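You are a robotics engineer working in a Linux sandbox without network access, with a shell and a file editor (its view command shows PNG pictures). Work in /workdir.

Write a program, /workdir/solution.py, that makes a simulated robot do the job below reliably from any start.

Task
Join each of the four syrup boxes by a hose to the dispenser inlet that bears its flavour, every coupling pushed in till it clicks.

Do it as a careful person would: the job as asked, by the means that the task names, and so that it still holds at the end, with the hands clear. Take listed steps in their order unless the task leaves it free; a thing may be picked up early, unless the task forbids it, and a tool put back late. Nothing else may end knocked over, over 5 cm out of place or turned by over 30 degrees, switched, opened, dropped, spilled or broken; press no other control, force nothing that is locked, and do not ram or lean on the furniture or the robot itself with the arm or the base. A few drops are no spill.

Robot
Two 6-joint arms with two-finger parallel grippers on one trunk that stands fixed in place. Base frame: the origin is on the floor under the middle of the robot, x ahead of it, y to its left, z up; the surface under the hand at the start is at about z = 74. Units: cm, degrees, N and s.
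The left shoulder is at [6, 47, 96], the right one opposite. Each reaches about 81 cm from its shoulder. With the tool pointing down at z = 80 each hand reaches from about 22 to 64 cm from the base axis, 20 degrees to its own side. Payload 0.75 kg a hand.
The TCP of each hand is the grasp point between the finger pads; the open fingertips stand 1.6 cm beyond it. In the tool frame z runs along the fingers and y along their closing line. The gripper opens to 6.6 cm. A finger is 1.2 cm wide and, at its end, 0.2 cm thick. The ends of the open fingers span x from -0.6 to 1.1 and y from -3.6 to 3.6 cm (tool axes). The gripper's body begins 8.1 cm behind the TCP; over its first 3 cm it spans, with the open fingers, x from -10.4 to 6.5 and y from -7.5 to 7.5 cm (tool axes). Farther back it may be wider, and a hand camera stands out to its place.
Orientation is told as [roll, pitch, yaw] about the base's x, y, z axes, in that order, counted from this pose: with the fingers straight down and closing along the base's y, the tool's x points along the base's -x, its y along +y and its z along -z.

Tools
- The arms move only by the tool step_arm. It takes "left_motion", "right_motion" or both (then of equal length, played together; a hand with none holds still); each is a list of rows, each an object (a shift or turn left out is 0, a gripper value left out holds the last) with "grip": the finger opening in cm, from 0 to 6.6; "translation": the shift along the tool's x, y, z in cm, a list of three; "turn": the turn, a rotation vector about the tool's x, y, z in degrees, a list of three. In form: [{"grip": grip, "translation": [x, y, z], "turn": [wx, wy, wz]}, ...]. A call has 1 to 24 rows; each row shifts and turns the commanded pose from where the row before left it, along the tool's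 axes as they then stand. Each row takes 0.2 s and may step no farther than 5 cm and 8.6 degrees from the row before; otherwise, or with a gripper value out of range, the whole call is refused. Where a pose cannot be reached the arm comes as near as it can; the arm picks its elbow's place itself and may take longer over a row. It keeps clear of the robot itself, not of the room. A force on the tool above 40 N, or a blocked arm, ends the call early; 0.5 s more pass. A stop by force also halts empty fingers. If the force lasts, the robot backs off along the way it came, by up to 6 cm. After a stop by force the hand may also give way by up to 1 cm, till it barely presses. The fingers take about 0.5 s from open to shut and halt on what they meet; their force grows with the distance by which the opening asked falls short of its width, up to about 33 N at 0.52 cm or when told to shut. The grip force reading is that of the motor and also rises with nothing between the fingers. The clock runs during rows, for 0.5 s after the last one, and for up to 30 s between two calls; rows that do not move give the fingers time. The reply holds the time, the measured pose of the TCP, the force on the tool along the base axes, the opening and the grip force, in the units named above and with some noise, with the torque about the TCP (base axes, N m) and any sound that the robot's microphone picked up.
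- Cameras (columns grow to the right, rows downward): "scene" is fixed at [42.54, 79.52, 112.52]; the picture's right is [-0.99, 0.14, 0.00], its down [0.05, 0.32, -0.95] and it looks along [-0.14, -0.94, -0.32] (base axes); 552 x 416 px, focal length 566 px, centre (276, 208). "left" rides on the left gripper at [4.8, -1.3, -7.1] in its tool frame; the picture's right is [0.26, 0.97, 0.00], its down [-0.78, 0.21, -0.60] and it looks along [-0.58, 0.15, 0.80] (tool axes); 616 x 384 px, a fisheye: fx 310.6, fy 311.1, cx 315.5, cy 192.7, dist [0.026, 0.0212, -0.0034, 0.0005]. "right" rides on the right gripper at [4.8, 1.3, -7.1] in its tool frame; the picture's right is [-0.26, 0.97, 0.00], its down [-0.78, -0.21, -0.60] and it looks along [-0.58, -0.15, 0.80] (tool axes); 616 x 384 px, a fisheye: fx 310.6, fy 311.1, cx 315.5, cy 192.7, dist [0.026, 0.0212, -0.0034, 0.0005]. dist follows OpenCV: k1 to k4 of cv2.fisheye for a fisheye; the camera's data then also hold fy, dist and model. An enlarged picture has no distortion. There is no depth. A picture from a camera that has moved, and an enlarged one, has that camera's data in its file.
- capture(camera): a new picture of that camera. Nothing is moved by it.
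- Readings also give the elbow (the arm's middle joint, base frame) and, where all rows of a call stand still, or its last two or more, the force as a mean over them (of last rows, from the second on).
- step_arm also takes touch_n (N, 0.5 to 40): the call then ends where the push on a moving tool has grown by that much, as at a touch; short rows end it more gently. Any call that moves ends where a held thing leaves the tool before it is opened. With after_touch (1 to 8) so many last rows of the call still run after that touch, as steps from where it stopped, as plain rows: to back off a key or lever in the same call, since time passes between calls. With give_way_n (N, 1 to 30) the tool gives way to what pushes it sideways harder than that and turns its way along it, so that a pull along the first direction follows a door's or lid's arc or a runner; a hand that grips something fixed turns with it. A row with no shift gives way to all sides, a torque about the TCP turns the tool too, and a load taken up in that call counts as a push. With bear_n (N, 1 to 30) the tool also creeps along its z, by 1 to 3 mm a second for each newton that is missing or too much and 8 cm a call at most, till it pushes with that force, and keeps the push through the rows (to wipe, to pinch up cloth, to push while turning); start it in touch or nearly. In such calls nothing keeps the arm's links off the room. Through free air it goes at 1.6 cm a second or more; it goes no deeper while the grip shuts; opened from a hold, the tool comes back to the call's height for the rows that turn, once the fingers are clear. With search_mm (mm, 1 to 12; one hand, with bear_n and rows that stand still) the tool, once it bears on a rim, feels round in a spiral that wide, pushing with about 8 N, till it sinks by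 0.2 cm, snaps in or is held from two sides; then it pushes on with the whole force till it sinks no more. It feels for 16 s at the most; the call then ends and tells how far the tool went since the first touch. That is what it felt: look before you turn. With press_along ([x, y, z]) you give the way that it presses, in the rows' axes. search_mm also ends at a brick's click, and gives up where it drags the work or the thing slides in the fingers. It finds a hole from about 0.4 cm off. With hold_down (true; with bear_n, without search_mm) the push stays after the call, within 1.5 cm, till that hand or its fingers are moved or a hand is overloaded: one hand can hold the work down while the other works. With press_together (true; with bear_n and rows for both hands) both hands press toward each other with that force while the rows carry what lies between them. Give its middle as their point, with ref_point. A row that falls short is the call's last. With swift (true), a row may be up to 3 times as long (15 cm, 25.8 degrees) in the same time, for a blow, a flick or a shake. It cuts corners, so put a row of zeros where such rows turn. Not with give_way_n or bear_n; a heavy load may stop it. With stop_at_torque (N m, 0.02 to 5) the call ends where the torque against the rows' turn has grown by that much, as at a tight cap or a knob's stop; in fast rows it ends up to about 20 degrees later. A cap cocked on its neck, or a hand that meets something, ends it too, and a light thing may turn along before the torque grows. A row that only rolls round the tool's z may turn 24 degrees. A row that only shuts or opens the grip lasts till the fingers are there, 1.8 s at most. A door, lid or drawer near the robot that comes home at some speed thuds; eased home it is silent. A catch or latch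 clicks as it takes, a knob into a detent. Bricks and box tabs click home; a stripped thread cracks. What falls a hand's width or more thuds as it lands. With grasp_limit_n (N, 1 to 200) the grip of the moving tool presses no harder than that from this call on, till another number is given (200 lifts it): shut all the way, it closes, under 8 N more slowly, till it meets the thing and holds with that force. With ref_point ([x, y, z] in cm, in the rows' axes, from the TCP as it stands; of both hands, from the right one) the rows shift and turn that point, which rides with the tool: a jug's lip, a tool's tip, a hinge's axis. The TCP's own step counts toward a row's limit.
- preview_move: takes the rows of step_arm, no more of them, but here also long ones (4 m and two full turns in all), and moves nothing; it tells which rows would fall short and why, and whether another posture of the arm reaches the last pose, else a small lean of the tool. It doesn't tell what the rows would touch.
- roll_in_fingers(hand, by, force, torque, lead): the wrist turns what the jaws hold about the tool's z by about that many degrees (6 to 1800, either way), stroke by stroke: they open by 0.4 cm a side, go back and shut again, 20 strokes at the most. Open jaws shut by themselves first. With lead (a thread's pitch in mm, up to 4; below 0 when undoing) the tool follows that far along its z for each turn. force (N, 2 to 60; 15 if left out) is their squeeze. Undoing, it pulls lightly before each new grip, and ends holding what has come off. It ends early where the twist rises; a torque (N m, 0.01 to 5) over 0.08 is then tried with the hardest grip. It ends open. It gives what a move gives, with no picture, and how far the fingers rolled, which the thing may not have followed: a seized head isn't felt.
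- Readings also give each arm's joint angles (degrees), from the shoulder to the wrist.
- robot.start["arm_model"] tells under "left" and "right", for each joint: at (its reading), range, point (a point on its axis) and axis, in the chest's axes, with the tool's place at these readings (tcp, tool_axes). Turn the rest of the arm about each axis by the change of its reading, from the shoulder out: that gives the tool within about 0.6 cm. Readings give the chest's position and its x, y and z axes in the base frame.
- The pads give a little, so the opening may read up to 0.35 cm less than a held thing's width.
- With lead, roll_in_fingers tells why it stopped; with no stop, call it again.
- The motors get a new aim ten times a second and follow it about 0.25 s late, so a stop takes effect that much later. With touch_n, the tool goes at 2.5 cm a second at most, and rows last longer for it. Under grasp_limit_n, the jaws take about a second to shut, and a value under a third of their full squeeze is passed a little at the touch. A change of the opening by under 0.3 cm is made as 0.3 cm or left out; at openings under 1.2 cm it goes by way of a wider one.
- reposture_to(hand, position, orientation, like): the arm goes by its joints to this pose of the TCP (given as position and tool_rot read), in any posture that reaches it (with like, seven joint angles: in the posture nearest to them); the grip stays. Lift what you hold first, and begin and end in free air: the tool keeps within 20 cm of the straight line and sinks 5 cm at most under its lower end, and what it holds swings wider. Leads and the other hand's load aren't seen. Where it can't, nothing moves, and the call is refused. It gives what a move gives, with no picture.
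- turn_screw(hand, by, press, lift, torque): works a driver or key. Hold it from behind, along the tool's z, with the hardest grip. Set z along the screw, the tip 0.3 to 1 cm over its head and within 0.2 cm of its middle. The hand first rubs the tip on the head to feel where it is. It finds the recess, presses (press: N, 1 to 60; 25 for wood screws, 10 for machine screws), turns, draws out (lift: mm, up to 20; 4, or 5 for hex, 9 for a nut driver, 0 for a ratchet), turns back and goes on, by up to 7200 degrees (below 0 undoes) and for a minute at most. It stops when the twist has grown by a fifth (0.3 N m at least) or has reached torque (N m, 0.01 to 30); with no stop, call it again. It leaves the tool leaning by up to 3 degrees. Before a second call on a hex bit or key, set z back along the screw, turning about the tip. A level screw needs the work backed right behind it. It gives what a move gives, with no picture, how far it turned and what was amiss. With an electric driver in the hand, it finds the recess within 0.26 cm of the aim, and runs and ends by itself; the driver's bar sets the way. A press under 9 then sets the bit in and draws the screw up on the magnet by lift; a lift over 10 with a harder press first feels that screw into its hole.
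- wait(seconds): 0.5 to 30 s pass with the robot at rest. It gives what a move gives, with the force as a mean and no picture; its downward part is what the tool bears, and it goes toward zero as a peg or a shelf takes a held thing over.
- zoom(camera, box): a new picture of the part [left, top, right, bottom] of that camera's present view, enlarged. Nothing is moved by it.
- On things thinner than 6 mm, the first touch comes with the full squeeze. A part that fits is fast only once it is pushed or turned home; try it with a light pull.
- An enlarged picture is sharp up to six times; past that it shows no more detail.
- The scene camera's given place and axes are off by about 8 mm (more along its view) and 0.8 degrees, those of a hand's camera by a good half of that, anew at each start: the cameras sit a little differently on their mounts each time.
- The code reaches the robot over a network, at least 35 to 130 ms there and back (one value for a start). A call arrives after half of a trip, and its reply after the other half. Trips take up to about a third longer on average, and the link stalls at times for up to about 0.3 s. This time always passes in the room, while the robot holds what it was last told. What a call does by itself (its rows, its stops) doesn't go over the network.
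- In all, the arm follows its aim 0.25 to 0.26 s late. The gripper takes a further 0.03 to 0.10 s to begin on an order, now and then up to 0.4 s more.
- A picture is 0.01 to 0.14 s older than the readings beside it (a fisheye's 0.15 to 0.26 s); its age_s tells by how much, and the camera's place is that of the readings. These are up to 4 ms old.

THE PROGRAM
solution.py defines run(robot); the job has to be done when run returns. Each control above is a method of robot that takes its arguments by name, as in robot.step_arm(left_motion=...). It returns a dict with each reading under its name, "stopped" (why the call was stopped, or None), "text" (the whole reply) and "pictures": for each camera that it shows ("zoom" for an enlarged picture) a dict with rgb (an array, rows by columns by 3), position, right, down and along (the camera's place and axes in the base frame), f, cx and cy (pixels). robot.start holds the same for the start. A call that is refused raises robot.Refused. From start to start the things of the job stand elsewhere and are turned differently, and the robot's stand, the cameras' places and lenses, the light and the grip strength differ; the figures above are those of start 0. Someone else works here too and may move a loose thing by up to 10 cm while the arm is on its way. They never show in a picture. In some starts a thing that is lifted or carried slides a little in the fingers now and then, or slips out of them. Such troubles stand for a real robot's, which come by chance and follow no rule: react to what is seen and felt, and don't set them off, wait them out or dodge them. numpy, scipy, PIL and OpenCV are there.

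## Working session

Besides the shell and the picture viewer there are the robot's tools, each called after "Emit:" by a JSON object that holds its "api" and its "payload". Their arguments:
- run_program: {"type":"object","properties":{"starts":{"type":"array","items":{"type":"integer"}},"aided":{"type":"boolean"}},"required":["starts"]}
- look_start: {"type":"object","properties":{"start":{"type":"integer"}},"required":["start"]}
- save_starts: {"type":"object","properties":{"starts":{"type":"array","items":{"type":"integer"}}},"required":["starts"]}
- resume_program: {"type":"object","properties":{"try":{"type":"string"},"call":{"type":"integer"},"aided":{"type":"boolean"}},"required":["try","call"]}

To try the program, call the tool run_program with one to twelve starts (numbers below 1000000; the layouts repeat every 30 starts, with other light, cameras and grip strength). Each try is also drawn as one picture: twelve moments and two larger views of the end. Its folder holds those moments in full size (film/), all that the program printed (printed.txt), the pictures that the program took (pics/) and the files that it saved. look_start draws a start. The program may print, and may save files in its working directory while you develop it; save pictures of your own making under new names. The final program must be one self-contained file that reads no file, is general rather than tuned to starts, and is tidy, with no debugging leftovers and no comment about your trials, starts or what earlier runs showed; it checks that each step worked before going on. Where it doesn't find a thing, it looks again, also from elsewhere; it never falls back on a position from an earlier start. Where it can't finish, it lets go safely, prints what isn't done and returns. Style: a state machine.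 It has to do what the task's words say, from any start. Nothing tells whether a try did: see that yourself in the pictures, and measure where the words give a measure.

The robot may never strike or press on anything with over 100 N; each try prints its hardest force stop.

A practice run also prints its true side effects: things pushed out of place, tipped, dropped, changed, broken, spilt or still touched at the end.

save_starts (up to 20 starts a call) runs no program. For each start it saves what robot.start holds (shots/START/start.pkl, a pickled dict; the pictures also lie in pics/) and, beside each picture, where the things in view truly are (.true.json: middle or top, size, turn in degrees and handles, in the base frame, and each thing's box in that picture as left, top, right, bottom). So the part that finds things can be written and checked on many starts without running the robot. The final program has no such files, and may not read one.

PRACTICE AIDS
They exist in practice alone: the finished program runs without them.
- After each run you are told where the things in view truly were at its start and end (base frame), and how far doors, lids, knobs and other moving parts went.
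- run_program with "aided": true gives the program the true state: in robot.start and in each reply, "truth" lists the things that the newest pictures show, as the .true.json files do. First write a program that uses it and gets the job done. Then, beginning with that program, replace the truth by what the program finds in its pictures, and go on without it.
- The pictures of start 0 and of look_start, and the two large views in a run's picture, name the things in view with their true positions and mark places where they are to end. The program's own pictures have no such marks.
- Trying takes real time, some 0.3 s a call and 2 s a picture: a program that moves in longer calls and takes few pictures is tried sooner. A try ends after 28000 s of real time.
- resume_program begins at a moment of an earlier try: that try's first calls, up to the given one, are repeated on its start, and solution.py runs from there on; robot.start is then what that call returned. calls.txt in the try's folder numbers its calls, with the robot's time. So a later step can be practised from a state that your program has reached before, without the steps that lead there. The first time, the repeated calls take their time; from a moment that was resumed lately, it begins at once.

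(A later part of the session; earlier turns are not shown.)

```bash
cd /workdir; cat dev/parts/e_plan.py
```

```text
# ------------------------------------------------------------------ the survey of one side of the table

def plugged_in(socket):
    """The coupling that sits home in a socket."""
    return Line(socket.at(STEM_LENGTH), -socket.axis)


def middle_of_inlets(sockets):
    return np.mean([line.origin for (_, kind), line in sockets.items() if kind == 'inlet'], 0)


def look_over(arm, middle, attempt):
    """Pictures of the arm's side of the table, all from one spot; each attempt has another."""
    x, y, z = [(31, 19, 109), (34, 24, 108), (28, 15, 107), (28, 24, 110)][attempt % 4]
    spot, pictures = np.array([x, middle + y * arm.side, z]), []
    for pitch in np.radians([-31, -17, -3, 11, 25]):
        axes = turn(-pitch * Y) @ hand_axes(heading(np.radians(-15 * arm.side)), 0)
        arm.travel(Pose(spot - axes @ arm.camera, axes), grip=6.6)
        if not arm.calibrated:
            arm.calibrate_camera()
        pictures.append(arm.picture())
    join_views(pictures)
    return pictures


def socket_map(pictures):
    middle = pictures[0].eye[1]
    return Map(pictures, (35, middle - 46), (72, middle + 46), SOCKET_HEIGHT)


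class Survey:
    """The sockets and hoses on one side of the table, from pictures that are turned by a `correction` first."""

    def __init__(self, side, pictures, correction, sockets, plugged):
        self.side, self.pictures, self.sockets, self.keys = side, pictures, sockets, set(plugged)
        self.correction = np.eye(3)
        self.read(correction)

    def read(self, correction):
        self.correction = correction @ self.correction
        for picture in self.pictures:
            picture.axes = picture.axes @ correction.T
        self.sockets, self.seen = track_sockets(socket_map(self.pictures), self.sockets)
        self.dispenser = middle_of_inlets(self.sockets)
        middle = self.dispenser + [-15, 18 * self.side, 0]
        self.map = HoseMap(self.pictures, middle - [27, 42, 0], middle + [27, 42, 0])
        self.edge = self.table_edge()
        self.plugged = {key: plugged_in(self.sockets[key]) for key in self.keys}
        self.obstacles = Obstacles(self.sockets, self.plugged)
        self.loose = [coupling for coupling in self.map.couplings(0.42) if self.is_loose(coupling)]

    def amend(self, surveyed, found):
        """Turns the pictures so that a point lies where the hand has found it."""
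        self.read(turn_between(unit(surveyed - self.map.eye), unit(np.r_[found[:2], surveyed[2]] - self.map.eye)))

    def table_edge(self):
        """How far ahead of the robot the table begins."""
        colour = self.map.log - self.map.log[..., 1:2] * [1, 0.85, 1]
        table = np.median(colour[np.abs(self.map.points[..., 0] - self.dispenser[0] + 12) < 8], 0)
        share = (np.linalg.norm(colour - table, axis=2) < 0.15).mean(0)
        return self.map.points[0, np.argmax(share > 0.35), 0]

    def is_loose(self, coupling):
        """Whether something that looks like a coupling lies on the table and is none of the plugged ones."""
        middle = coupling.at(COUPLING.middle)
        for other in self.plugged.values():
            along, aside, _ = axes_along(other.axis) @ (middle - self.map.image_of(other.at(COUPLING.middle)))
            if np.hypot(along, aside) < 1.5 or (abs(along) < 5 and abs(aside) < 2 and abs(coupling.axis @ other.axis) > 0.8):
                return False
        return self.edge - 2 < middle[0] < self.dispenser[0] + 2

    def empty_sockets(self):
        """The sockets that should hold a coupling but plainly do not."""
        def bare(coupling):
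            cells = self.map.image_of(coupling.at(COUPLING.middle)) + grid([-0.5, 0, 0.5], [-0.5, 0, 0.5], [0])[None]
            return self.map.value(self.map.white + ~self.map.clear, cells).max() < 0.15
        return {key for key in self.seen & self.keys if abs(self.sockets[key].origin - self.map.eye)[1] < 24 and bare(self.plugged[key])}

    def certainty(self, coupling):
        """From 0 for what may as well be a crossing of hoses, to 1 for what surely is a coupling."""
        return np.clip((self.map.score(coupling) - 0.6) / 0.3, 0, 1)

    def own(self, hint=None):
        """The likeliest loose couplings that belong to this side, which those do that are near the hint."""
        alone = sum((self.sockets[key].origin - self.dispenser)[1] * self.side < 0 for key in self.keys if key[1] == 'box') >= 2
        return [coupling for coupling in self.loose if (coupling.at(8) - self.dispenser)[1] * self.side > 0
                or (alone and self.certainty(coupling) > 0.3) or (hint and distance(hint.place, coupling) < 7)][:12]

    def hoses_from(self, coupling):
        return [hose for hose in self.map.follow(coupling, self.edge)
                if self.is_loose(hose.end) or hose.path[-1, 0] < self.edge]

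    def exposure(self, places):
        """How far places lie within the strip where a coupling may slip off the table or out of the hands' reach."""
        return np.maximum(0, max(self.edge + 6, Arm.TRUNK_FRONT + 11) - places[..., 0])

    def outermost_plug(self):
        return max((self.sockets[key].origin for key in self.keys), key=lambda point: self.side * point[1])

    def amid_the_plugged(self, points):
        """How far points lie inward of where the plugged hoses may run: back from the outermost plug and a little inward."""
        ahead, aside, _ = np.transpose(points - self.outermost_plug())
        return 3 + 0.2 * ahead - self.side * aside

    def first_ends(self, spare_hose):
        """The hoses whose ends may go to a box, the best first.

        Of two hoses the rear one goes first, lest the other sweep it off the table. Of a hose's ends the one goes first
        from which it will curve toward the inlets without a loop, unless the other lies exposed.
        """
        ends = []
        for coupling in self.own():
            stub = untraced(coupling)
            hose = min(self.hoses_from(coupling) + [stub._replace(path=stub.path[::-1])], key=lambda hose: hose.cost)
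            steps = np.diff(hose.path, axis=0)
            curve = self.side * np.cross(steps[:-1], steps[1:])[:, 2].sum()
            cost = (1 - 0.7 * self.certainty(coupling)) * (hose.cost + UNLIKENESS * (1 - self.map.score(coupling)))
            cost += spare_hose * max(0, hose.path[:, 0].mean() - self.edge - 8)
            exposure = self.exposure(hose.end.at(COUPLING.middle))
            ends.append(Hose(hose.path[::-1], coupling, cost + 2 * np.clip(1 - curve, 0, 2) + min(30, 0.5 * exposure * (exposure + 4))))
            ends += [hose._replace(cost=cost + 4)] * int(exposure > 4)
        return best_for_each_end(ends)[:4]

    def far_ends(self, key, hint, spare_hose):
        """The ways that the hose may run that is plugged in here, the likeliest first.

        A way costs what it costs by itself, plus the best account of the couplings that are then left over.
        """
        own = self.own(hint)
        ways = [(coupling, way) for coupling in own for way in self.hoses_from(coupling)] if spare_hose else []
        hoses = self.hoses_from(self.plugged[key])
        hoses += [untraced(coupling)._replace(cost=UNTRACED + UNLIKENESS * (1 - self.map.score(coupling))) for coupling in own]

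        def left_over(*used):
            return 12 * sum(self.certainty(coupling) for coupling in own if not any(same_coupling(coupling, end) for end in used))

        ends = []
        for hose in hoses:
            accounts = [way.cost + UNLIKENESS * (1 - self.map.score(start)) + 0.5 * (cdist(way.path, hose.path).min(1) < 0.6).sum()
                        + left_over(hose.end, start, way.end)
                        for start, way in ways if not (same_coupling(start, hose.end) or same_coupling(way.end, hose.end))]
            end = next((coupling for coupling in self.loose if same_coupling(coupling, hose.end)), hose.end)
            cost = hose.cost + min(accounts + [UNTRACED * spare_hose + left_over(hose.end)])
            ends.append(Hose(hose.path, end, cost - (hint.weight * np.exp(-(distance(hint.place, end) / 6) ** 2) if hint else 0)))
        return best_for_each_end(ends)


def best_for_each_end(hoses):
    hoses = sorted(hoses, key=lambda hose: hose.cost)
    return [hose for i, hose in enumerate(hoses) if not any(same_coupling(hose.end, other.end) for other in hoses[:i])]


class Hint(NamedTuple):
    """Where the free end of a hose was last known to lie, and how much that counts."""
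    place: Line
    weight: float


def distance(a, b):
    """How far two couplings lie apart."""
    return np.linalg.norm((a.at(COUPLING.middle) - b.at(COUPLING.middle))[:2])


# ------------------------------------------------------------------ room for the hand

def hand_points(opening):
    """Points all over the hand, in the tool's axes."""
    fingers = [(x, side * (opening / 2 + y), z) for share in np.linspace(0, 1, 9) for side in (1, -1)
               for x, y, z in [(-0.2 - 2.1 * share, 0.2 + 2.8 * share, 1.67 - 7.2 * share),
                               (0.8 + 1.9 * share, 0.2 + 2.8 * share, 1.67 - 7.2 * share)]]
    return np.concatenate([fingers, HAND_BODY])


class Obstacles:
    """The boxes, the dispenser, the sockets and the plugged couplings, as upright blocks along the sockets' axes."""
    # From, to (along the axis), half the width, and the height of the top above the table.
    SPOUT, PLUG = (0, SOCKET_LENGTH, 1.4, 5.7), (STEM_LENGTH - COUPLING_LENGTH, 0, 0.9, 5.1)
    BODIES = {'box': [(SOCKET_LENGTH, 24, 5.5, 11.5)], 'inlet': [(SOCKET_LENGTH, 24, 4, 8.5), (7, 24, 4, 30)]}

    def __init__(self, sockets, plugged):
        blocks = [(key, size) for key in sockets for size in [self.SPOUT] + self.BODIES[key[1]] + [self.PLUG] * (key in plugged)]
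        self.spouts = [key if size is self.SPOUT else None for key, size in blocks]
        self.first, self.last, self.half_width, self.top = np.array([size for _, size in blocks]).T
        self.frames = np.array([axes_along(sockets[key].axis)[:2] for key, _ in blocks])
        self.origins = np.array([sockets[key].origin for key, _ in blocks])

    def clearance(self, points, but=None):
        """The least distance of the points from the blocks; the spout `but` does not count."""
        along, aside = np.einsum('pbk,bik->ipb', points[:, None] - self.origins, self.frames)
        beyond = np.array([np.maximum(self.first - along, along - self.last), np.abs(aside) - self.half_width,
                           points[:, 2:] - TABLE - self.top])
        distances = np.linalg.norm(np.maximum(beyond, 0), axis=0) + np.minimum(beyond.max(0), 0)
        return distances[:, [but is None or key != but for key in self.spouts]].min()

    def hand_clearance(self, pose, opening, but=None):
        return self.clearance(pose.to_base(hand_points(opening)), but)


# ------------------------------------------------------------------ planning

class Grasp(NamedTuple):
    """How the fingers take a lying coupling: `place` cm from its tip, facing its tip or else `backward`.

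    A stretch of hose is taken like a coupling that would lie in its place.
    """
    place: float = 3.3
    tilt: float = 25
    roll: float = 0
    opening: float = 3.4
    backward: bool = False
    on_hose: bool = False

    def upward(self, coupling):
        return -hand_axes(coupling.axis if self.backward else -coupling.axis, 0, self.roll)[:, 2]

    def pose(self, coupling):
        """Where the TCP is when the lower fingertip just reaches the surface that the coupling lies on."""
        tilt, roll = np.radians([self.tilt, self.roll])
        height = 1.67 * np.cos(tilt) + 0.3 * np.sin(tilt) + 0.5 * abs(np.sin(tilt))
        height += ((self.opening / 2 + 0.2) * abs(np.sin(roll)) - 0.9) / np.cos(roll)
        return Pose(coupling.at(self.place) + height * self.upward(coupling),
                    hand_axes(coupling.axis if self.backward else -coupling.axis, self.tilt, self.roll))

    def clutter(self, area, coupling):
        """How white the map is where the fingertips come down."""
        ahead = 0.012 * self.tilt * (1 if self.backward else -1)
        length, inner = (1.8, 0.95) if self.on_hose else (0.8, 1.45)
        lengths, widths = np.linspace(-length, length, 5) + self.place + ahead, np.linspace(inner, self.opening / 2 + 0.6, 4)
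        zones = [coupling.origin + grid(lengths, side * widths, [0]) @ axes_along(coupling.axis) for side in (1, -1)]
        return area.value(area.white, np.array(zones)).mean(1).sum() * (1 + 2 * self.on_hose)

    def awkwardness(self):
        if self.on_hose:
            return self.tilt / 20 + (self.roll / 8) ** 2 + 3.4 - self.opening
        return (2 * abs(self.place - 3.3) ** 0.5 + abs(self.tilt - 25) / 15 + (self.roll / 11) ** 2
                + 2.5 * (3.4 - self.opening) + 2 * self.backward)


ROLLS = (0, 10, -10, 18, -18)
PLUGGING_GRASPS = [Grasp(*values) for values in itertools.product((3.3, 2.9, 3.9), (25, 35), ROLLS, (3.4, 2.7))]
SHIFTING_GRASPS = [Grasp(*values) for values in itertools.product((3.3, 2.2, 4.1), (25, 0), ROLLS, (3.4, 2.7), (False, True))]
SHIFTING_GRASPS += [Grasp(3.3, tilt, roll, 2.5) for tilt in (25, 0) for roll in (27, -27)]
TUGGING_GRASPS = [Grasp(3.1, *values, True) for values in itertools.product((0, 20), (0, 10, -10), (3, 2.2), (False, True))]
TWIST, TUG_HEIGHT, DRAG_HEIGHT, DRAG_OUT = 8, 2.5, 6, 37


def backed_off(pose, distance):
    return pose.shifted(pose.axes @ [0.2 * distance, 0, -distance])


def best_grasp(arm, survey, coupling, grasps, failures):
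    """The cost and the best of these grasps, or None; those like one that has failed here cost more."""
    failed = [grasp for place, grasp in failures if distance(place, coupling) < 3]
    costs = [grasp.awkwardness() + 10 * grasp.clutter(survey.map, coupling)
             + sum(2 + 4 * (grasp.place == other.place) for other in failed) for grasp in grasps]
    best = None
    for cost, grasp in sorted(zip(costs, grasps)):
        if best and cost > best[0]:
            break
        pose = grasp.pose(coupling)
        poses = [pose, backed_off(pose, 5), backed_off(pose, 5).raised_to(CARRY_HEIGHT)]
        if all(arm.reaches(each, spare=1.5) for each in poses):
            clearance = min(survey.obstacles.hand_clearance(each, grasp.opening) for each in poses)
            cost += 2 * max(0, 2 - clearance) ** 2
            if clearance > 0.4 and (best is None or cost < best[0]):
                best = cost, grasp
    return best


def tilt_of(held):
    """By how many degrees the hand leans back when the coupling that it holds is level."""
    return np.degrees(np.arctan2(-held.axis[2], held.axis[0]))


def plugging_pose(held, socket, gap, roll):
    """The pose that puts the tip of a coupling, held as given, `gap` before a socket."""
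    axes = hand_axes(socket.axis, tilt_of(held), roll)
    axes = turn_between(axes @ -held.axis, socket.axis) @ axes
    return Pose(socket.at(-gap) - axes @ held.origin, axes)


def plugging_roll(arm, survey, key, socket, held, spare):
    """The cost and the best roll of the hand for plugging, or None. `socket` is where the arm will find the socket."""
    options = []
    for roll in np.arange(-20, 36, 2.5) * -arm.side:
        twists = [plugging_pose(held, socket, -STEM_LENGTH - 0.4, roll + twist) for twist in (TWIST, -TWIST)]
        if all(arm.reaches(pose, spare) for pose in twists + [plugging_pose(held, socket, 5, roll)]):
            surveyed = [plugging_pose(held, survey.sockets[key], -STEM_LENGTH, roll + twist) for twist in (TWIST, -TWIST)]
            clearance = min(survey.obstacles.hand_clearance(pose, 2.2, but=key) for pose in surveyed)
            stretch = max(map(arm.stretch, twists))
            cost = (roll / 18) ** 2 + 2 * max(0, 1.5 - clearance) ** 2 + 0.1 * max(0, stretch + 4 - arm.REACH) ** 2
            options += [(cost, roll)] * int(clearance > 0.3 * spare - 0.3)
    return min(options, default=None)


def nominal_hold(tilt):
    coupling = Line(np.zeros(3), -X)
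    return coupling.to_tool(Grasp(tilt=tilt).pose(coupling))


def resting_place(survey, arm, grasp, taker, spare, before, anchor):
    """Where and with which grasp `arm` can lay a coupling down: in the open, away from where it lay `before`,
    and where `taker` reaches it with some to `spare`.

    A hose that is let go takes the shape of a V. Its ends point away from the V's bend, which should stay on the table.
    `anchor` is the coupling at the far end of the hose, if that is plugged in.
    """
    leg = 0.48 * HOSE_LENGTH
    rears = grid(np.arange(survey.edge + 5, survey.dispenser[0] - 10, 1.2),
                 survey.dispenser[1] + survey.side * np.arange(-18, 40, 1.2), [TABLE + 0.9])
    bends = (before if anchor is None else anchor).at(COUPLING_LENGTH + leg) * LEVEL + (TABLE + 0.9) * UP
    for _ in range(30):
        if anchor is not None:
            start = anchor.at(COUPLING_LENGTH) * LEVEL + (TABLE + 0.9) * UP
            bends = start + leg * unit(bends - start)
        bends = rears + leg * unit(bends - rears)
    axes = unit(bends - rears)
    costs = 1.2 * survey.map.crowding(rears - 2 * axes, axes) + 0.3 * np.maximum(0, survey.edge - bends[:, 0]) ** 2
    if anchor is not None:
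        costs += np.maximum(0, np.linalg.norm(rears - start, axis=1) - 1.6 * leg) ** 2
    options = []
    for cost, rear, axis in zip(costs, rears, axes):
        place = Line(rear - COUPLING_LENGTH * axis, axis)
        cost += 0.1 * abs(distance(place, before) - 8)
        cost += 2 * survey.exposure(place.at(COUPLING.middle) - X)
        cost += 0.15 * max(0, arm.stretch(grasp._replace(roll=0).pose(place)) - arm.REACH) ** 2
        # A coupling that is let go swings a little.
        stretch = max(taker.stretch(Grasp().pose(lying(place.at(COUPLING.middle), swung))) for swung in axes_near(axis, (-20, 20)))
        options.append((cost + 0.15 * max(0, stretch + spare - taker.REACH) ** 2, place))
    for cost, place in sorted(options, key=lambda option: option[0])[:400]:
        for laying in (grasp._replace(roll=roll, opening=2.7) for roll in ROLLS):
            pose = laying.pose(place)
            if (all(arm.reaches(each, spare=1) for each in (pose, pose.raised_to(CARRY_HEIGHT + 2)))
                    and min(survey.obstacles.hand_clearance(each, 3.4) for each in (pose, Grasp().pose(place))) > 2.5):
                note('  rest', cost, place, laying)
                return place, laying
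    raise Setback('there is no place to lay the coupling down')


def dragged(chain, shifts, turns):
    """The middles and axes of the coupling that ends a chain of points, after each shift and turn of the first link."""
    links = np.diff(chain, axis=0)
    chains = np.repeat(chain[:, None], len(shifts), 1)
    for share in np.linspace(0.1, 1, 10):
        chains[0] = chain[0] + share * shifts
        chains[1] = chains[0] + turn(share * turns[:, None] * UP) @ links[0]
        for i in range(2, len(chain)):
            chains[i] = chains[i - 1] + np.linalg.norm(links[i - 1]) * unit(chains[i] - chains[i - 1])
    return chains[-1], unit(chains[-2] - chains[-1])


class Tug(NamedTuple):
    """A pull on a stretch of hose along a `way` of poses, which should bring the hose's end to the `outcome`."""
    cost: float
    arm: Arm
    stretch: Line
    grasp: Grasp
    way: list
    outcome: Line


def tugs_on(hose, arms, survey, anchor, failures):
    """Yields ways to tug at a hose; `anchor` is the coupling at its far end, if that is plugged in."""
    chain = np.vstack([hose.path, hose.end.at(COUPLING.middle)]) * LEVEL
    for i in range(2 if anchor is None else 14, len(chain) - 3, 2):
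        stretch = lying(chain[i], unit(chain[i - 2] - chain[i + 2]))
        if chain[i, 0] < survey.edge + 1 or survey.map.whiteness(stretch) < 0.5:
            continue
        places = chain[i] + grid(*[np.arange(-22, 23, 2.0)] * 2, [0])
        ahead, aside = (places - survey.dispenser)[:, :2].T
        usable, turns = (survey.exposure(places) < 3) & (ahead < -9) & (np.abs(aside) < 52), np.zeros(len(places))
        if anchor is not None:
            # The plugged part has to stay slack; a short one swings about its socket.
            now, then = (points - anchor.at(COUPLING_LENGTH) * LEVEL for points in (chain[i], places))
            usable &= np.abs(np.linalg.norm(then, axis=1) - 0.68 * min(i, 28)) < 0.2 * i
            turns = np.arctan2(np.cross(now, then)[:, 2], then @ now) * np.clip((36 - i) / 12, 0, 1)
        shifts = places - chain[i]
        middles, axes = dragged(np.vstack([chain[i], chain[i + 4:-2:4], chain[-1]]), shifts, turns)
        ahead, aside = (middles - survey.dispenser)[:, :2].T
        costs = (1.5 * survey.map.crowding(middles, axes) + 3 * np.maximum(0, axes[:, 0]) + 0.15 * np.linalg.norm(shifts, axis=1)
                 + survey.exposure(middles - 2 * X) + np.maximum(0, ahead + 12) + np.maximum(0, abs(survey.side * aside - 15) - 25)
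                 + np.maximum(0, 8 - np.linalg.norm(middles - chain[-1], axis=1)) + 0.12 * (len(chain) - i))
        for arm in arms:
            cost, grasp = best_grasp(arm, survey, stretch, TUGGING_GRASPS, failures) or (0, None)
            for k in np.flatnonzero(usable)[np.argsort(costs[usable])][:40 if grasp else 0]:
                start, rotation = grasp.pose(stretch), turn(turns[k] * UP)
                pose = Pose(start.position + shifts[k], rotation @ start.axes)
                if (all(arm.reaches(each, spare=1.5) for each in (pose, pose.raised_to(CARRY_HEIGHT + 2)))
                        and np.abs(arm.solve(pose) - arm.solve(start)).max() < np.pi / 2
                        and survey.obstacles.hand_clearance(pose, 3.4) > 2):
                    way = [pose.shifted(TUG_HEIGHT * UP), pose.shifted(UP)]
                    yield Tug(hose.cost + cost + costs[k], arm, stretch, grasp, way, lying(middles[k], axes[k]))
                    break


def drags_on(hose, arm, survey, failures):
    """Yields ways to drag a loose hose out past the plugged ones, bend first, so that it lies as a U with its ends inward."""
    path, inward = hose.path * LEVEL, -survey.side * Y
    apex = np.linalg.norm(path - (path[0] + path[-1]) / 2, axis=1).argmax()
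    rotation = turn_between(unit(path.mean(0) - path[apex]), inward)
    goal = np.array([max(survey.edge + 9, Arm.TRUNK_FRONT + 14), survey.outermost_plug()[1], 0]) - DRAG_OUT * inward
    for i, backward in itertools.product(range(3, len(path) - 3, 2), (False, True)):
        stretch = lying(path[i], unit(path[i - 2] - path[i + 2]))
        if path[i, 0] < survey.edge + 1 or survey.map.whiteness(stretch) < 0.45:
            continue
        grasps = [grasp for grasp in TUGGING_GRASPS if grasp.backward == backward]
        cost, grasp = best_grasp(arm, survey, stretch, grasps, failures) or (0, None)
        for ahead in range(0, 12 if grasp else 0, 3):
            start, shift = grasp.pose(stretch), goal + ahead * X - path[apex]
            end = start.turned(rotation, path[apex]).shifted(shift)
            way = [end.shifted(12 * inward + DRAG_HEIGHT * UP), end.shifted(-3 * inward + DRAG_HEIGHT * UP), end.shifted(UP)]
            if (all(arm.reaches(pose, spare=1) for pose in way + [backed_off(end, 5).raised_to(CARRY_HEIGHT + 2)])
                    and np.abs(arm.solve(way[0]) - arm.solve(start)).max() < 2.4
                    and min(survey.obstacles.hand_clearance(pose, 1) for pose in arm.route(start, way[0])) > 0.4):
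                cost += 0.25 * abs(i - apex) + 0.5 * ahead + 0.5 * max(0, survey.amid_the_plugged(path[i]))
                outcome = hose.end.to_tool(start).to_base(end)
                yield Tug(cost, arm, stretch, grasp, way, outcome)
                break


def best_tug(hoses, *setting):
    """The best tug on the likeliest of these hoses that allows one, or None."""
    tugs = (min(tugs_on(hose, *setting), key=lambda tug: tug.cost, default=None) for hose in hoses)
    return next((tug for tug in tugs if tug is not None), None)
```

```bash
cd /workdir; cat dev/parts/f_hand.py
```

```text
# ------------------------------------------------------------------ handling a coupling

def hover(arm, goal, **options):
    """Goes to a pose by way of the height at which the hand clears the boxes."""
    above = goal.raised_to(CARRY_HEIGHT + 2)
    arm.follow(arm.route(arm.aim, above if arm.reaches(above) else goal) + [goal], **options)


def look_from_above(arm, survey, coupling, grasp):
    """How far off the survey this arm finds a coupling, when it looks from just above it."""
    middle, forward = coupling.at(COUPLING.middle), coupling.axis if grasp.backward else -coupling.axis
    for tilt, roll in sorted(itertools.product((0, 12, 25, 35), (0, 12, -12, 24, -24)), key=np.linalg.norm):
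        axes = hand_axes(forward, tilt, roll)
        pose = Pose(middle - axes @ (arm.camera + [-8, 0, 22]), axes).raised_to(CARRY_HEIGHT + 1)
        if arm.reaches(pose, spare=1) and survey.obstacles.hand_clearance(pose, 6.6) > 2.5:
            break
    else:
        raise Setback('there is no room to look at the coupling')
    hover(arm, pose, grip=6.6)
    area = HoseMap([arm.picture()], middle - 10, middle + 10)
    offset, likeness = area.offset_from(survey.map, middle)
    note('  above', tilt, roll, offset, likeness)
    keep('above', area, coupling, offset)
    if likeness < 0.4:
        raise Setback('the hoses no longer lie as they did')
    return offset


class Covered(Setback):
    """A close look does not show a coupling in the open."""


def see_coupling(arm, guess, roughly):
    """A lying coupling, from a close look at where it is guessed to be, `roughly` or by an earlier look."""
    middle, level = guess.at(COUPLING.middle), unit(guess.axis * LEVEL)
    picture = arm.close_up(arm.picture(), middle, 5 if roughly else 4)
    axes = axes_near(level, (-12, -6, 0, 6, 12), (-12, -6, 0, 5, 10, 15))
    for sideways, deep, axes in [(1.8, 1.5, axes), (2.8, 2, axes)] if roughly else [(0.6, 0.5, [guess.axis]), (0.8, 1.5, axes)]:
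        found, share = locate(picture, COUPLING, guess, shifts_in_view(picture, middle, sideways, deep), axes)
        note('  lying', found.origin - guess.origin, found.axis, share)
        if share > 0.7 and found.at(COUPLING.middle)[2] < middle[2] + 2.3:
            return found
    raise Covered('the coupling does not lie open where it was')


def see_stretch(arm, guess, roughly):
    """Likewise a stretch of hose."""
    middle, left = guess.at(COUPLING.middle), axes_along(guess.axis)[1]
    area = HoseMap([arm.picture()], middle - 8, middle + 8)
    options = [lying(middle + aside * left, axis) for axis in axes_near(guess.axis, range(-12, 13, 4))
               for aside in np.linspace(-1, 1, 41) * (2 if roughly else 0.8)]
    found = max(options, key=lambda stretch: area.whiteness(stretch) - 0.1 * distance(stretch, guess))
    note('  stretch', found.at(3.1) - middle, area.whiteness(found))
    keep('above', area, found, 0)
    if area.whiteness(found) < 0.5:
        raise Setback('the hose does not lie where it was')
    return found


def approach(arm, survey, coupling, grasp):
    """Brings the open fingers over a surveyed coupling; returns that as the hand finds it."""
    coupling = coupling.shifted(look_from_above(arm, survey, coupling, grasp))
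    hover(arm, backed_off(grasp.pose(coupling), 5.5), grip=4.2)
    return (see_stretch if grasp.on_hose else see_coupling)(arm, coupling, roughly=True)


def descend(arm, goal, upward, lowest):
    """Lowers the fingers in short steps until they touch something or are down; returns their height above the goal."""
    for _ in range(20):
        height = (arm.pose.position - goal.position) @ upward
        note('   down', arm.pose.position - goal.position, arm.force)
        if arm.force @ upward > 7:
            arm.follow([arm.aim.shifted(0.25 * upward)])
            break
        if height < lowest + 0.2:
            break
        arm.correct(goal.shifted(max(lowest, height - (0.55 if height > 0.6 else 0.25)) * upward))
    return height


def take(arm, coupling, grasp):
    """Grips a lying coupling from just above it; returns how it lies in the tool's axes."""
    arm.correct(backed_off(grasp.pose(coupling), 3.2))
    coupling = (see_stretch if grasp.on_hose else see_coupling)(arm, coupling, roughly=False)
    goal, upward = grasp.pose(coupling), grasp.upward(coupling)
    arm.correct(goal.shifted(2.4 * upward), grip=grasp.opening)
    # A hose is so thin that the fingertips have to touch the table.
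    if descend(arm, goal, upward, -1.2 if grasp.on_hose else 0) > 0.75:
        raise Setback('a finger has come down on something')
    arm.grip(0, grasp_limit_n=8 if grasp.on_hose else 200)
    note('  opening', arm.opening)
    check_grip(arm, grasp)
    return coupling.to_tool(arm.pose)


def lift(arm, held, grasp):
    lifted = arm.aim.shifted(2 * UP)
    back = 2 * held.to_base(arm.pose).axis + UP
    arm.follow([lifted, lifted.shifted(back), backed_off(lifted, 5).raised_to(CARRY_HEIGHT)], step=2.5)
    check_grip(arm, grasp)


def pull(arm, tug):
    """Draws the gripped hose along, just above the table and the other hoses."""
    offset, poses = arm.aim.position - tug.grasp.pose(tug.stretch).position, [arm.aim.shifted(TUG_HEIGHT * UP)]
    for pose in tug.way:
        poses += arm.route(poses[-1], pose.shifted(offset))
    arm.follow(poses, step=2)
    note('  pulled', arm.opening, arm.pose.position - poses[-1].position)


def check_grip(arm, grasp):
    least, most = (0.25, 1.2) if grasp.on_hose else (1.45, 2.0)
    if not least < arm.opening < most:
        raise Setback('the fingers do not hold what they should')


def lay_down(arm, place, grasp):
    goal = grasp.pose(place)
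    hover(arm, goal.shifted(3 * UP), step=3)
    arm.correct(goal.shifted(1.5 * UP))
    arm.correct(goal.shifted(0.3 * UP))
    note('  laid', arm.pose.position - goal.position)


def let_go(arm):
    """Opens the fingers a little and draws them off upward."""
    arm.aim = arm.aim if np.linalg.norm(arm.aim.position - arm.pose.position) < 5 else arm.pose
    arm.grip(np.clip(arm.opening, 3.0, 6.6), grasp_limit_n=200)
    if arm.aim.position[2] < CARRY_HEIGHT:
        clear = backed_off(arm.aim, 5)
        arm.follow([clear, clear.raised_to(CARRY_HEIGHT + 2)], step=2.5)


def see_held(arm, picture, held):
    """The coupling between the fingers, in the tool's axes; where it is not to be made out, it stays as it was `held`."""
    guess = held.to_base(arm.pose)
    coupling, share = refine(picture, COUPLING, guess)
    if share < 0.65:
        shifts = grid(np.arange(-1.4, 1.41, 0.1), np.arange(-0.4, 0.41, 0.1), np.arange(-0.9, 0.91, 0.15))
        pitched = [turn(np.radians(pitch) * arm.pose.axes[:, 1]) @ guess.axis for pitch in range(-30, 31, 5)]
        coupling, share = max((coupling, share), locate(picture, COUPLING, guess, shifts @ axes_along(guess.axis), pitched),
                              key=lambda fit: fit[1])
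    coupling = coupling.to_tool(arm.pose)
    note('  held', coupling, share)
    between_fingers = abs(coupling.at(COUPLING.middle)[1]) < 0.35 and abs(coupling.axis[1]) < 0.2
    return coupling if share > LEAST_SHARE and between_fingers else held


def fingertip_view(arm, overview):
    return arm.close_up(overview, overview.eye + 10 * overview.ray((320, 175)), 3.8)


def search_socket(arm, overview, flavour, guess):
    """The socket of this flavour near the guess, as the overview shows it, or None."""
    middle = guess.at(SOCKET.middle)
    spots = overview.point(np.reshape(colour_spots(overview, flavour, overview.pixels_per_cm(middle), 0.06), (-1, 2)), middle[2])
    for spot in sorted(spots, key=lambda spot: np.linalg.norm(spot - middle))[:2]:
        if np.linalg.norm(spot - middle) < 13:
            socket = fit_socket(arm.close_up(overview, spot, 3.5), flavour, spot, guess.axis, (-16, -8, 0, 8, 16), 2.5)
            note('  spot', spot - middle, socket)
            if socket is not None:
                return socket
    return None


def find_socket(arm, held, flavour, guess, roll):
    """Carries the coupling to above the socket and looks for it; returns the hold and the socket as seen from there."""
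    axes = plugging_pose(held, guess, 0, roll).axes
    for sight in ((-4.5, -7, 20), (-4.5, 7, 20), (-10, -9, 24), (-2, 9, 24)):
        pose = Pose(guess.origin - axes @ (arm.camera + np.multiply(sight, [1, -arm.side, 1])), axes).raised_to(CARRY_HEIGHT)
        if arm.reaches(pose):
            arm.travel(pose, step=3.5)
            overview = arm.picture()
            socket = search_socket(arm, overview, flavour, guess)
            if socket is not None:
                return see_held(arm, fingertip_view(arm, overview), held), socket
    raise Setback('the socket is not to be seen')


class Plugging:
    """Leads a held coupling into a socket by sight, and presses it home."""

    def __init__(self, arm, held, socket, flavour, roll):
        self.arm, self.held, self.socket, self.roll = arm, held, socket, roll
        front = self.pose(4.5)
        arm.travel(front.shifted(front.axes @ [0, -1.2 * arm.side, 0] + 0.7 * UP), step=3)
        self.overview, middle = arm.picture(), socket.at(SOCKET.middle)
        self.socket = fit_socket(arm.close_up(self.overview, middle, 3.5), flavour, middle, socket.axis, range(-10, 11, 5), 1.5)
        if self.socket is None:
            raise Setback('the socket is lost from sight')
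        self.lags, self.twist = {}, 0

    def pose(self, gap, twist=0):
        return plugging_pose(self.held, self.socket, gap, self.roll + twist)

    def tip(self):
        """How deep the tip is in the socket, and how far off its axis."""
        depth, *aside = axes_along(self.socket.axis) @ (self.arm.pose.to_base(self.held.origin) - self.socket.origin)
        return depth, np.linalg.norm(aside)

    def measure(self, settled):
        """Fits the coupling and, unless that hides it, the socket anew in one picture; a `settled` socket keeps its axis."""
        picture = fingertip_view(self.arm, self.overview)
        self.held = see_held(self.arm, picture, self.held)
        coupling = self.held.to_base(self.arm.pose)
        options = dict(fixed_axis=settled, covered=lambda points: COUPLING.hides(coupling, picture.eye, points))
        fit = refine(picture, SOCKET, self.socket, **options)
        if 0 < fit[1] < 0.7:
            shifts = shifts_in_view(picture, self.socket.at(SOCKET.middle), 0.8, 0.5)
            axes = axes_near(self.socket.axis, (0,) if settled else (-5, 0, 5))
            fit = max(fit, locate(picture, SOCKET, self.socket, shifts, axes, **options), key=lambda fit: fit[1])
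        if fit[1] > LEAST_SHARE:
            self.socket = fit[0]
        note('  socket', *fit, 'tip', *self.tip(), np.degrees(axes_along(self.socket.axis) @ -coupling.axis)[1:])

    def rehearse(self):
        """Twists to and fro in free air, to learn how the joints lag either way."""
        for twist in (-TWIST, TWIST, -TWIST):
            self.arm.follow([self.pose(3, twist)], step=3)
            self.lags[twist] = self.arm.lag()
        self.arm.follow([self.pose(3)], step=3)

    def line_up(self):
        for gap in (2.4, 1.7, 1.1, 0.5, 0.35, 0.25):
            self.arm.correct(self.pose(gap))
            self.measure(settled=gap < 1.5)
            if gap < 1 and self.tip()[1] < 0.1:
                return

    def enter(self):
        """Pushes straight on from before the mouth; returns whether the tip has gone in."""
        arm = self.arm
        arm.correct(self.pose(0.05))
        lag, axis = arm.lag(), self.socket.axis
        for force in (3, 6, 9, 12, 15, 18):
            pose = self.pose(-np.clip(self.tip()[0] + 0.15, 0, STEM_LENGTH))
            arm.follow([arm.pressing(pose, lag, force * axis, self.socket.origin)], step=3)
            note('   straight', force, *self.tip(), np.array(arm.reply[arm.name + '_force']))
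            if self.tip()[0] > 0.7 or self.tip()[1] > 0.5:
                break
        self.measure(settled=True)
        return self.tip()[0] > 0.3 and self.tip()[1] < 0.25

    def strokes(self, forces):
        """Presses with these forces in turn while twisting to and fro, which eases the seal; yields after each stroke."""
        arm = self.arm
        for force, twist in itertools.product(forces, (TWIST, -TWIST, TWIST, -TWIST)):
            gap = -min(self.tip()[0], STEM_LENGTH + 0.3)
            arm.follow([arm.pressing(self.pose(gap, angle), self.lags[twist], force * self.socket.axis, self.socket.origin)
                        for angle in np.linspace(self.twist, twist, 5)], step=3)
            self.twist = twist
            note('   stroke', force, twist, *self.tip(), np.array(arm.reply[arm.name + '_force']), arm.clicks)
            yield

    def ease_off(self):
        arm = self.arm
        arm.follow([arm.pressing(arm.pose, np.mean(list(self.lags.values()), 0), np.zeros(3), self.socket.origin)], step=3)

    def press_home(self):
        """Returns whether the coupling has clicked home; if not, it is out of the socket again."""
        clicks = self.arm.clicks
        if self.enter() and self.arm.clicks == clicks:
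            for _ in self.strokes((12, 14, 16, 18, 20, 22, 24)):
                if self.arm.clicks > clicks or self.tip()[1] > 0.7:
                    break
        if self.arm.clicks > clicks:
            self.ease_off()
            return True
        self.draw_out()
        return False

    def draw_out(self):
        if self.tip()[0] > 0.3 and not any(self.tip()[0] < 0 for _ in self.strokes((-6, -10, -14, -17, -20))):
            self.ease_off()
            raise Stuck('the coupling neither clicks nor comes out')
        self.arm.follow([self.pose(1.5, self.twist), self.pose(3)], step=2)
        self.twist = 0


class Stuck(Setback):
    """The coupling sits in a socket, so the hand must not carry it off."""
```

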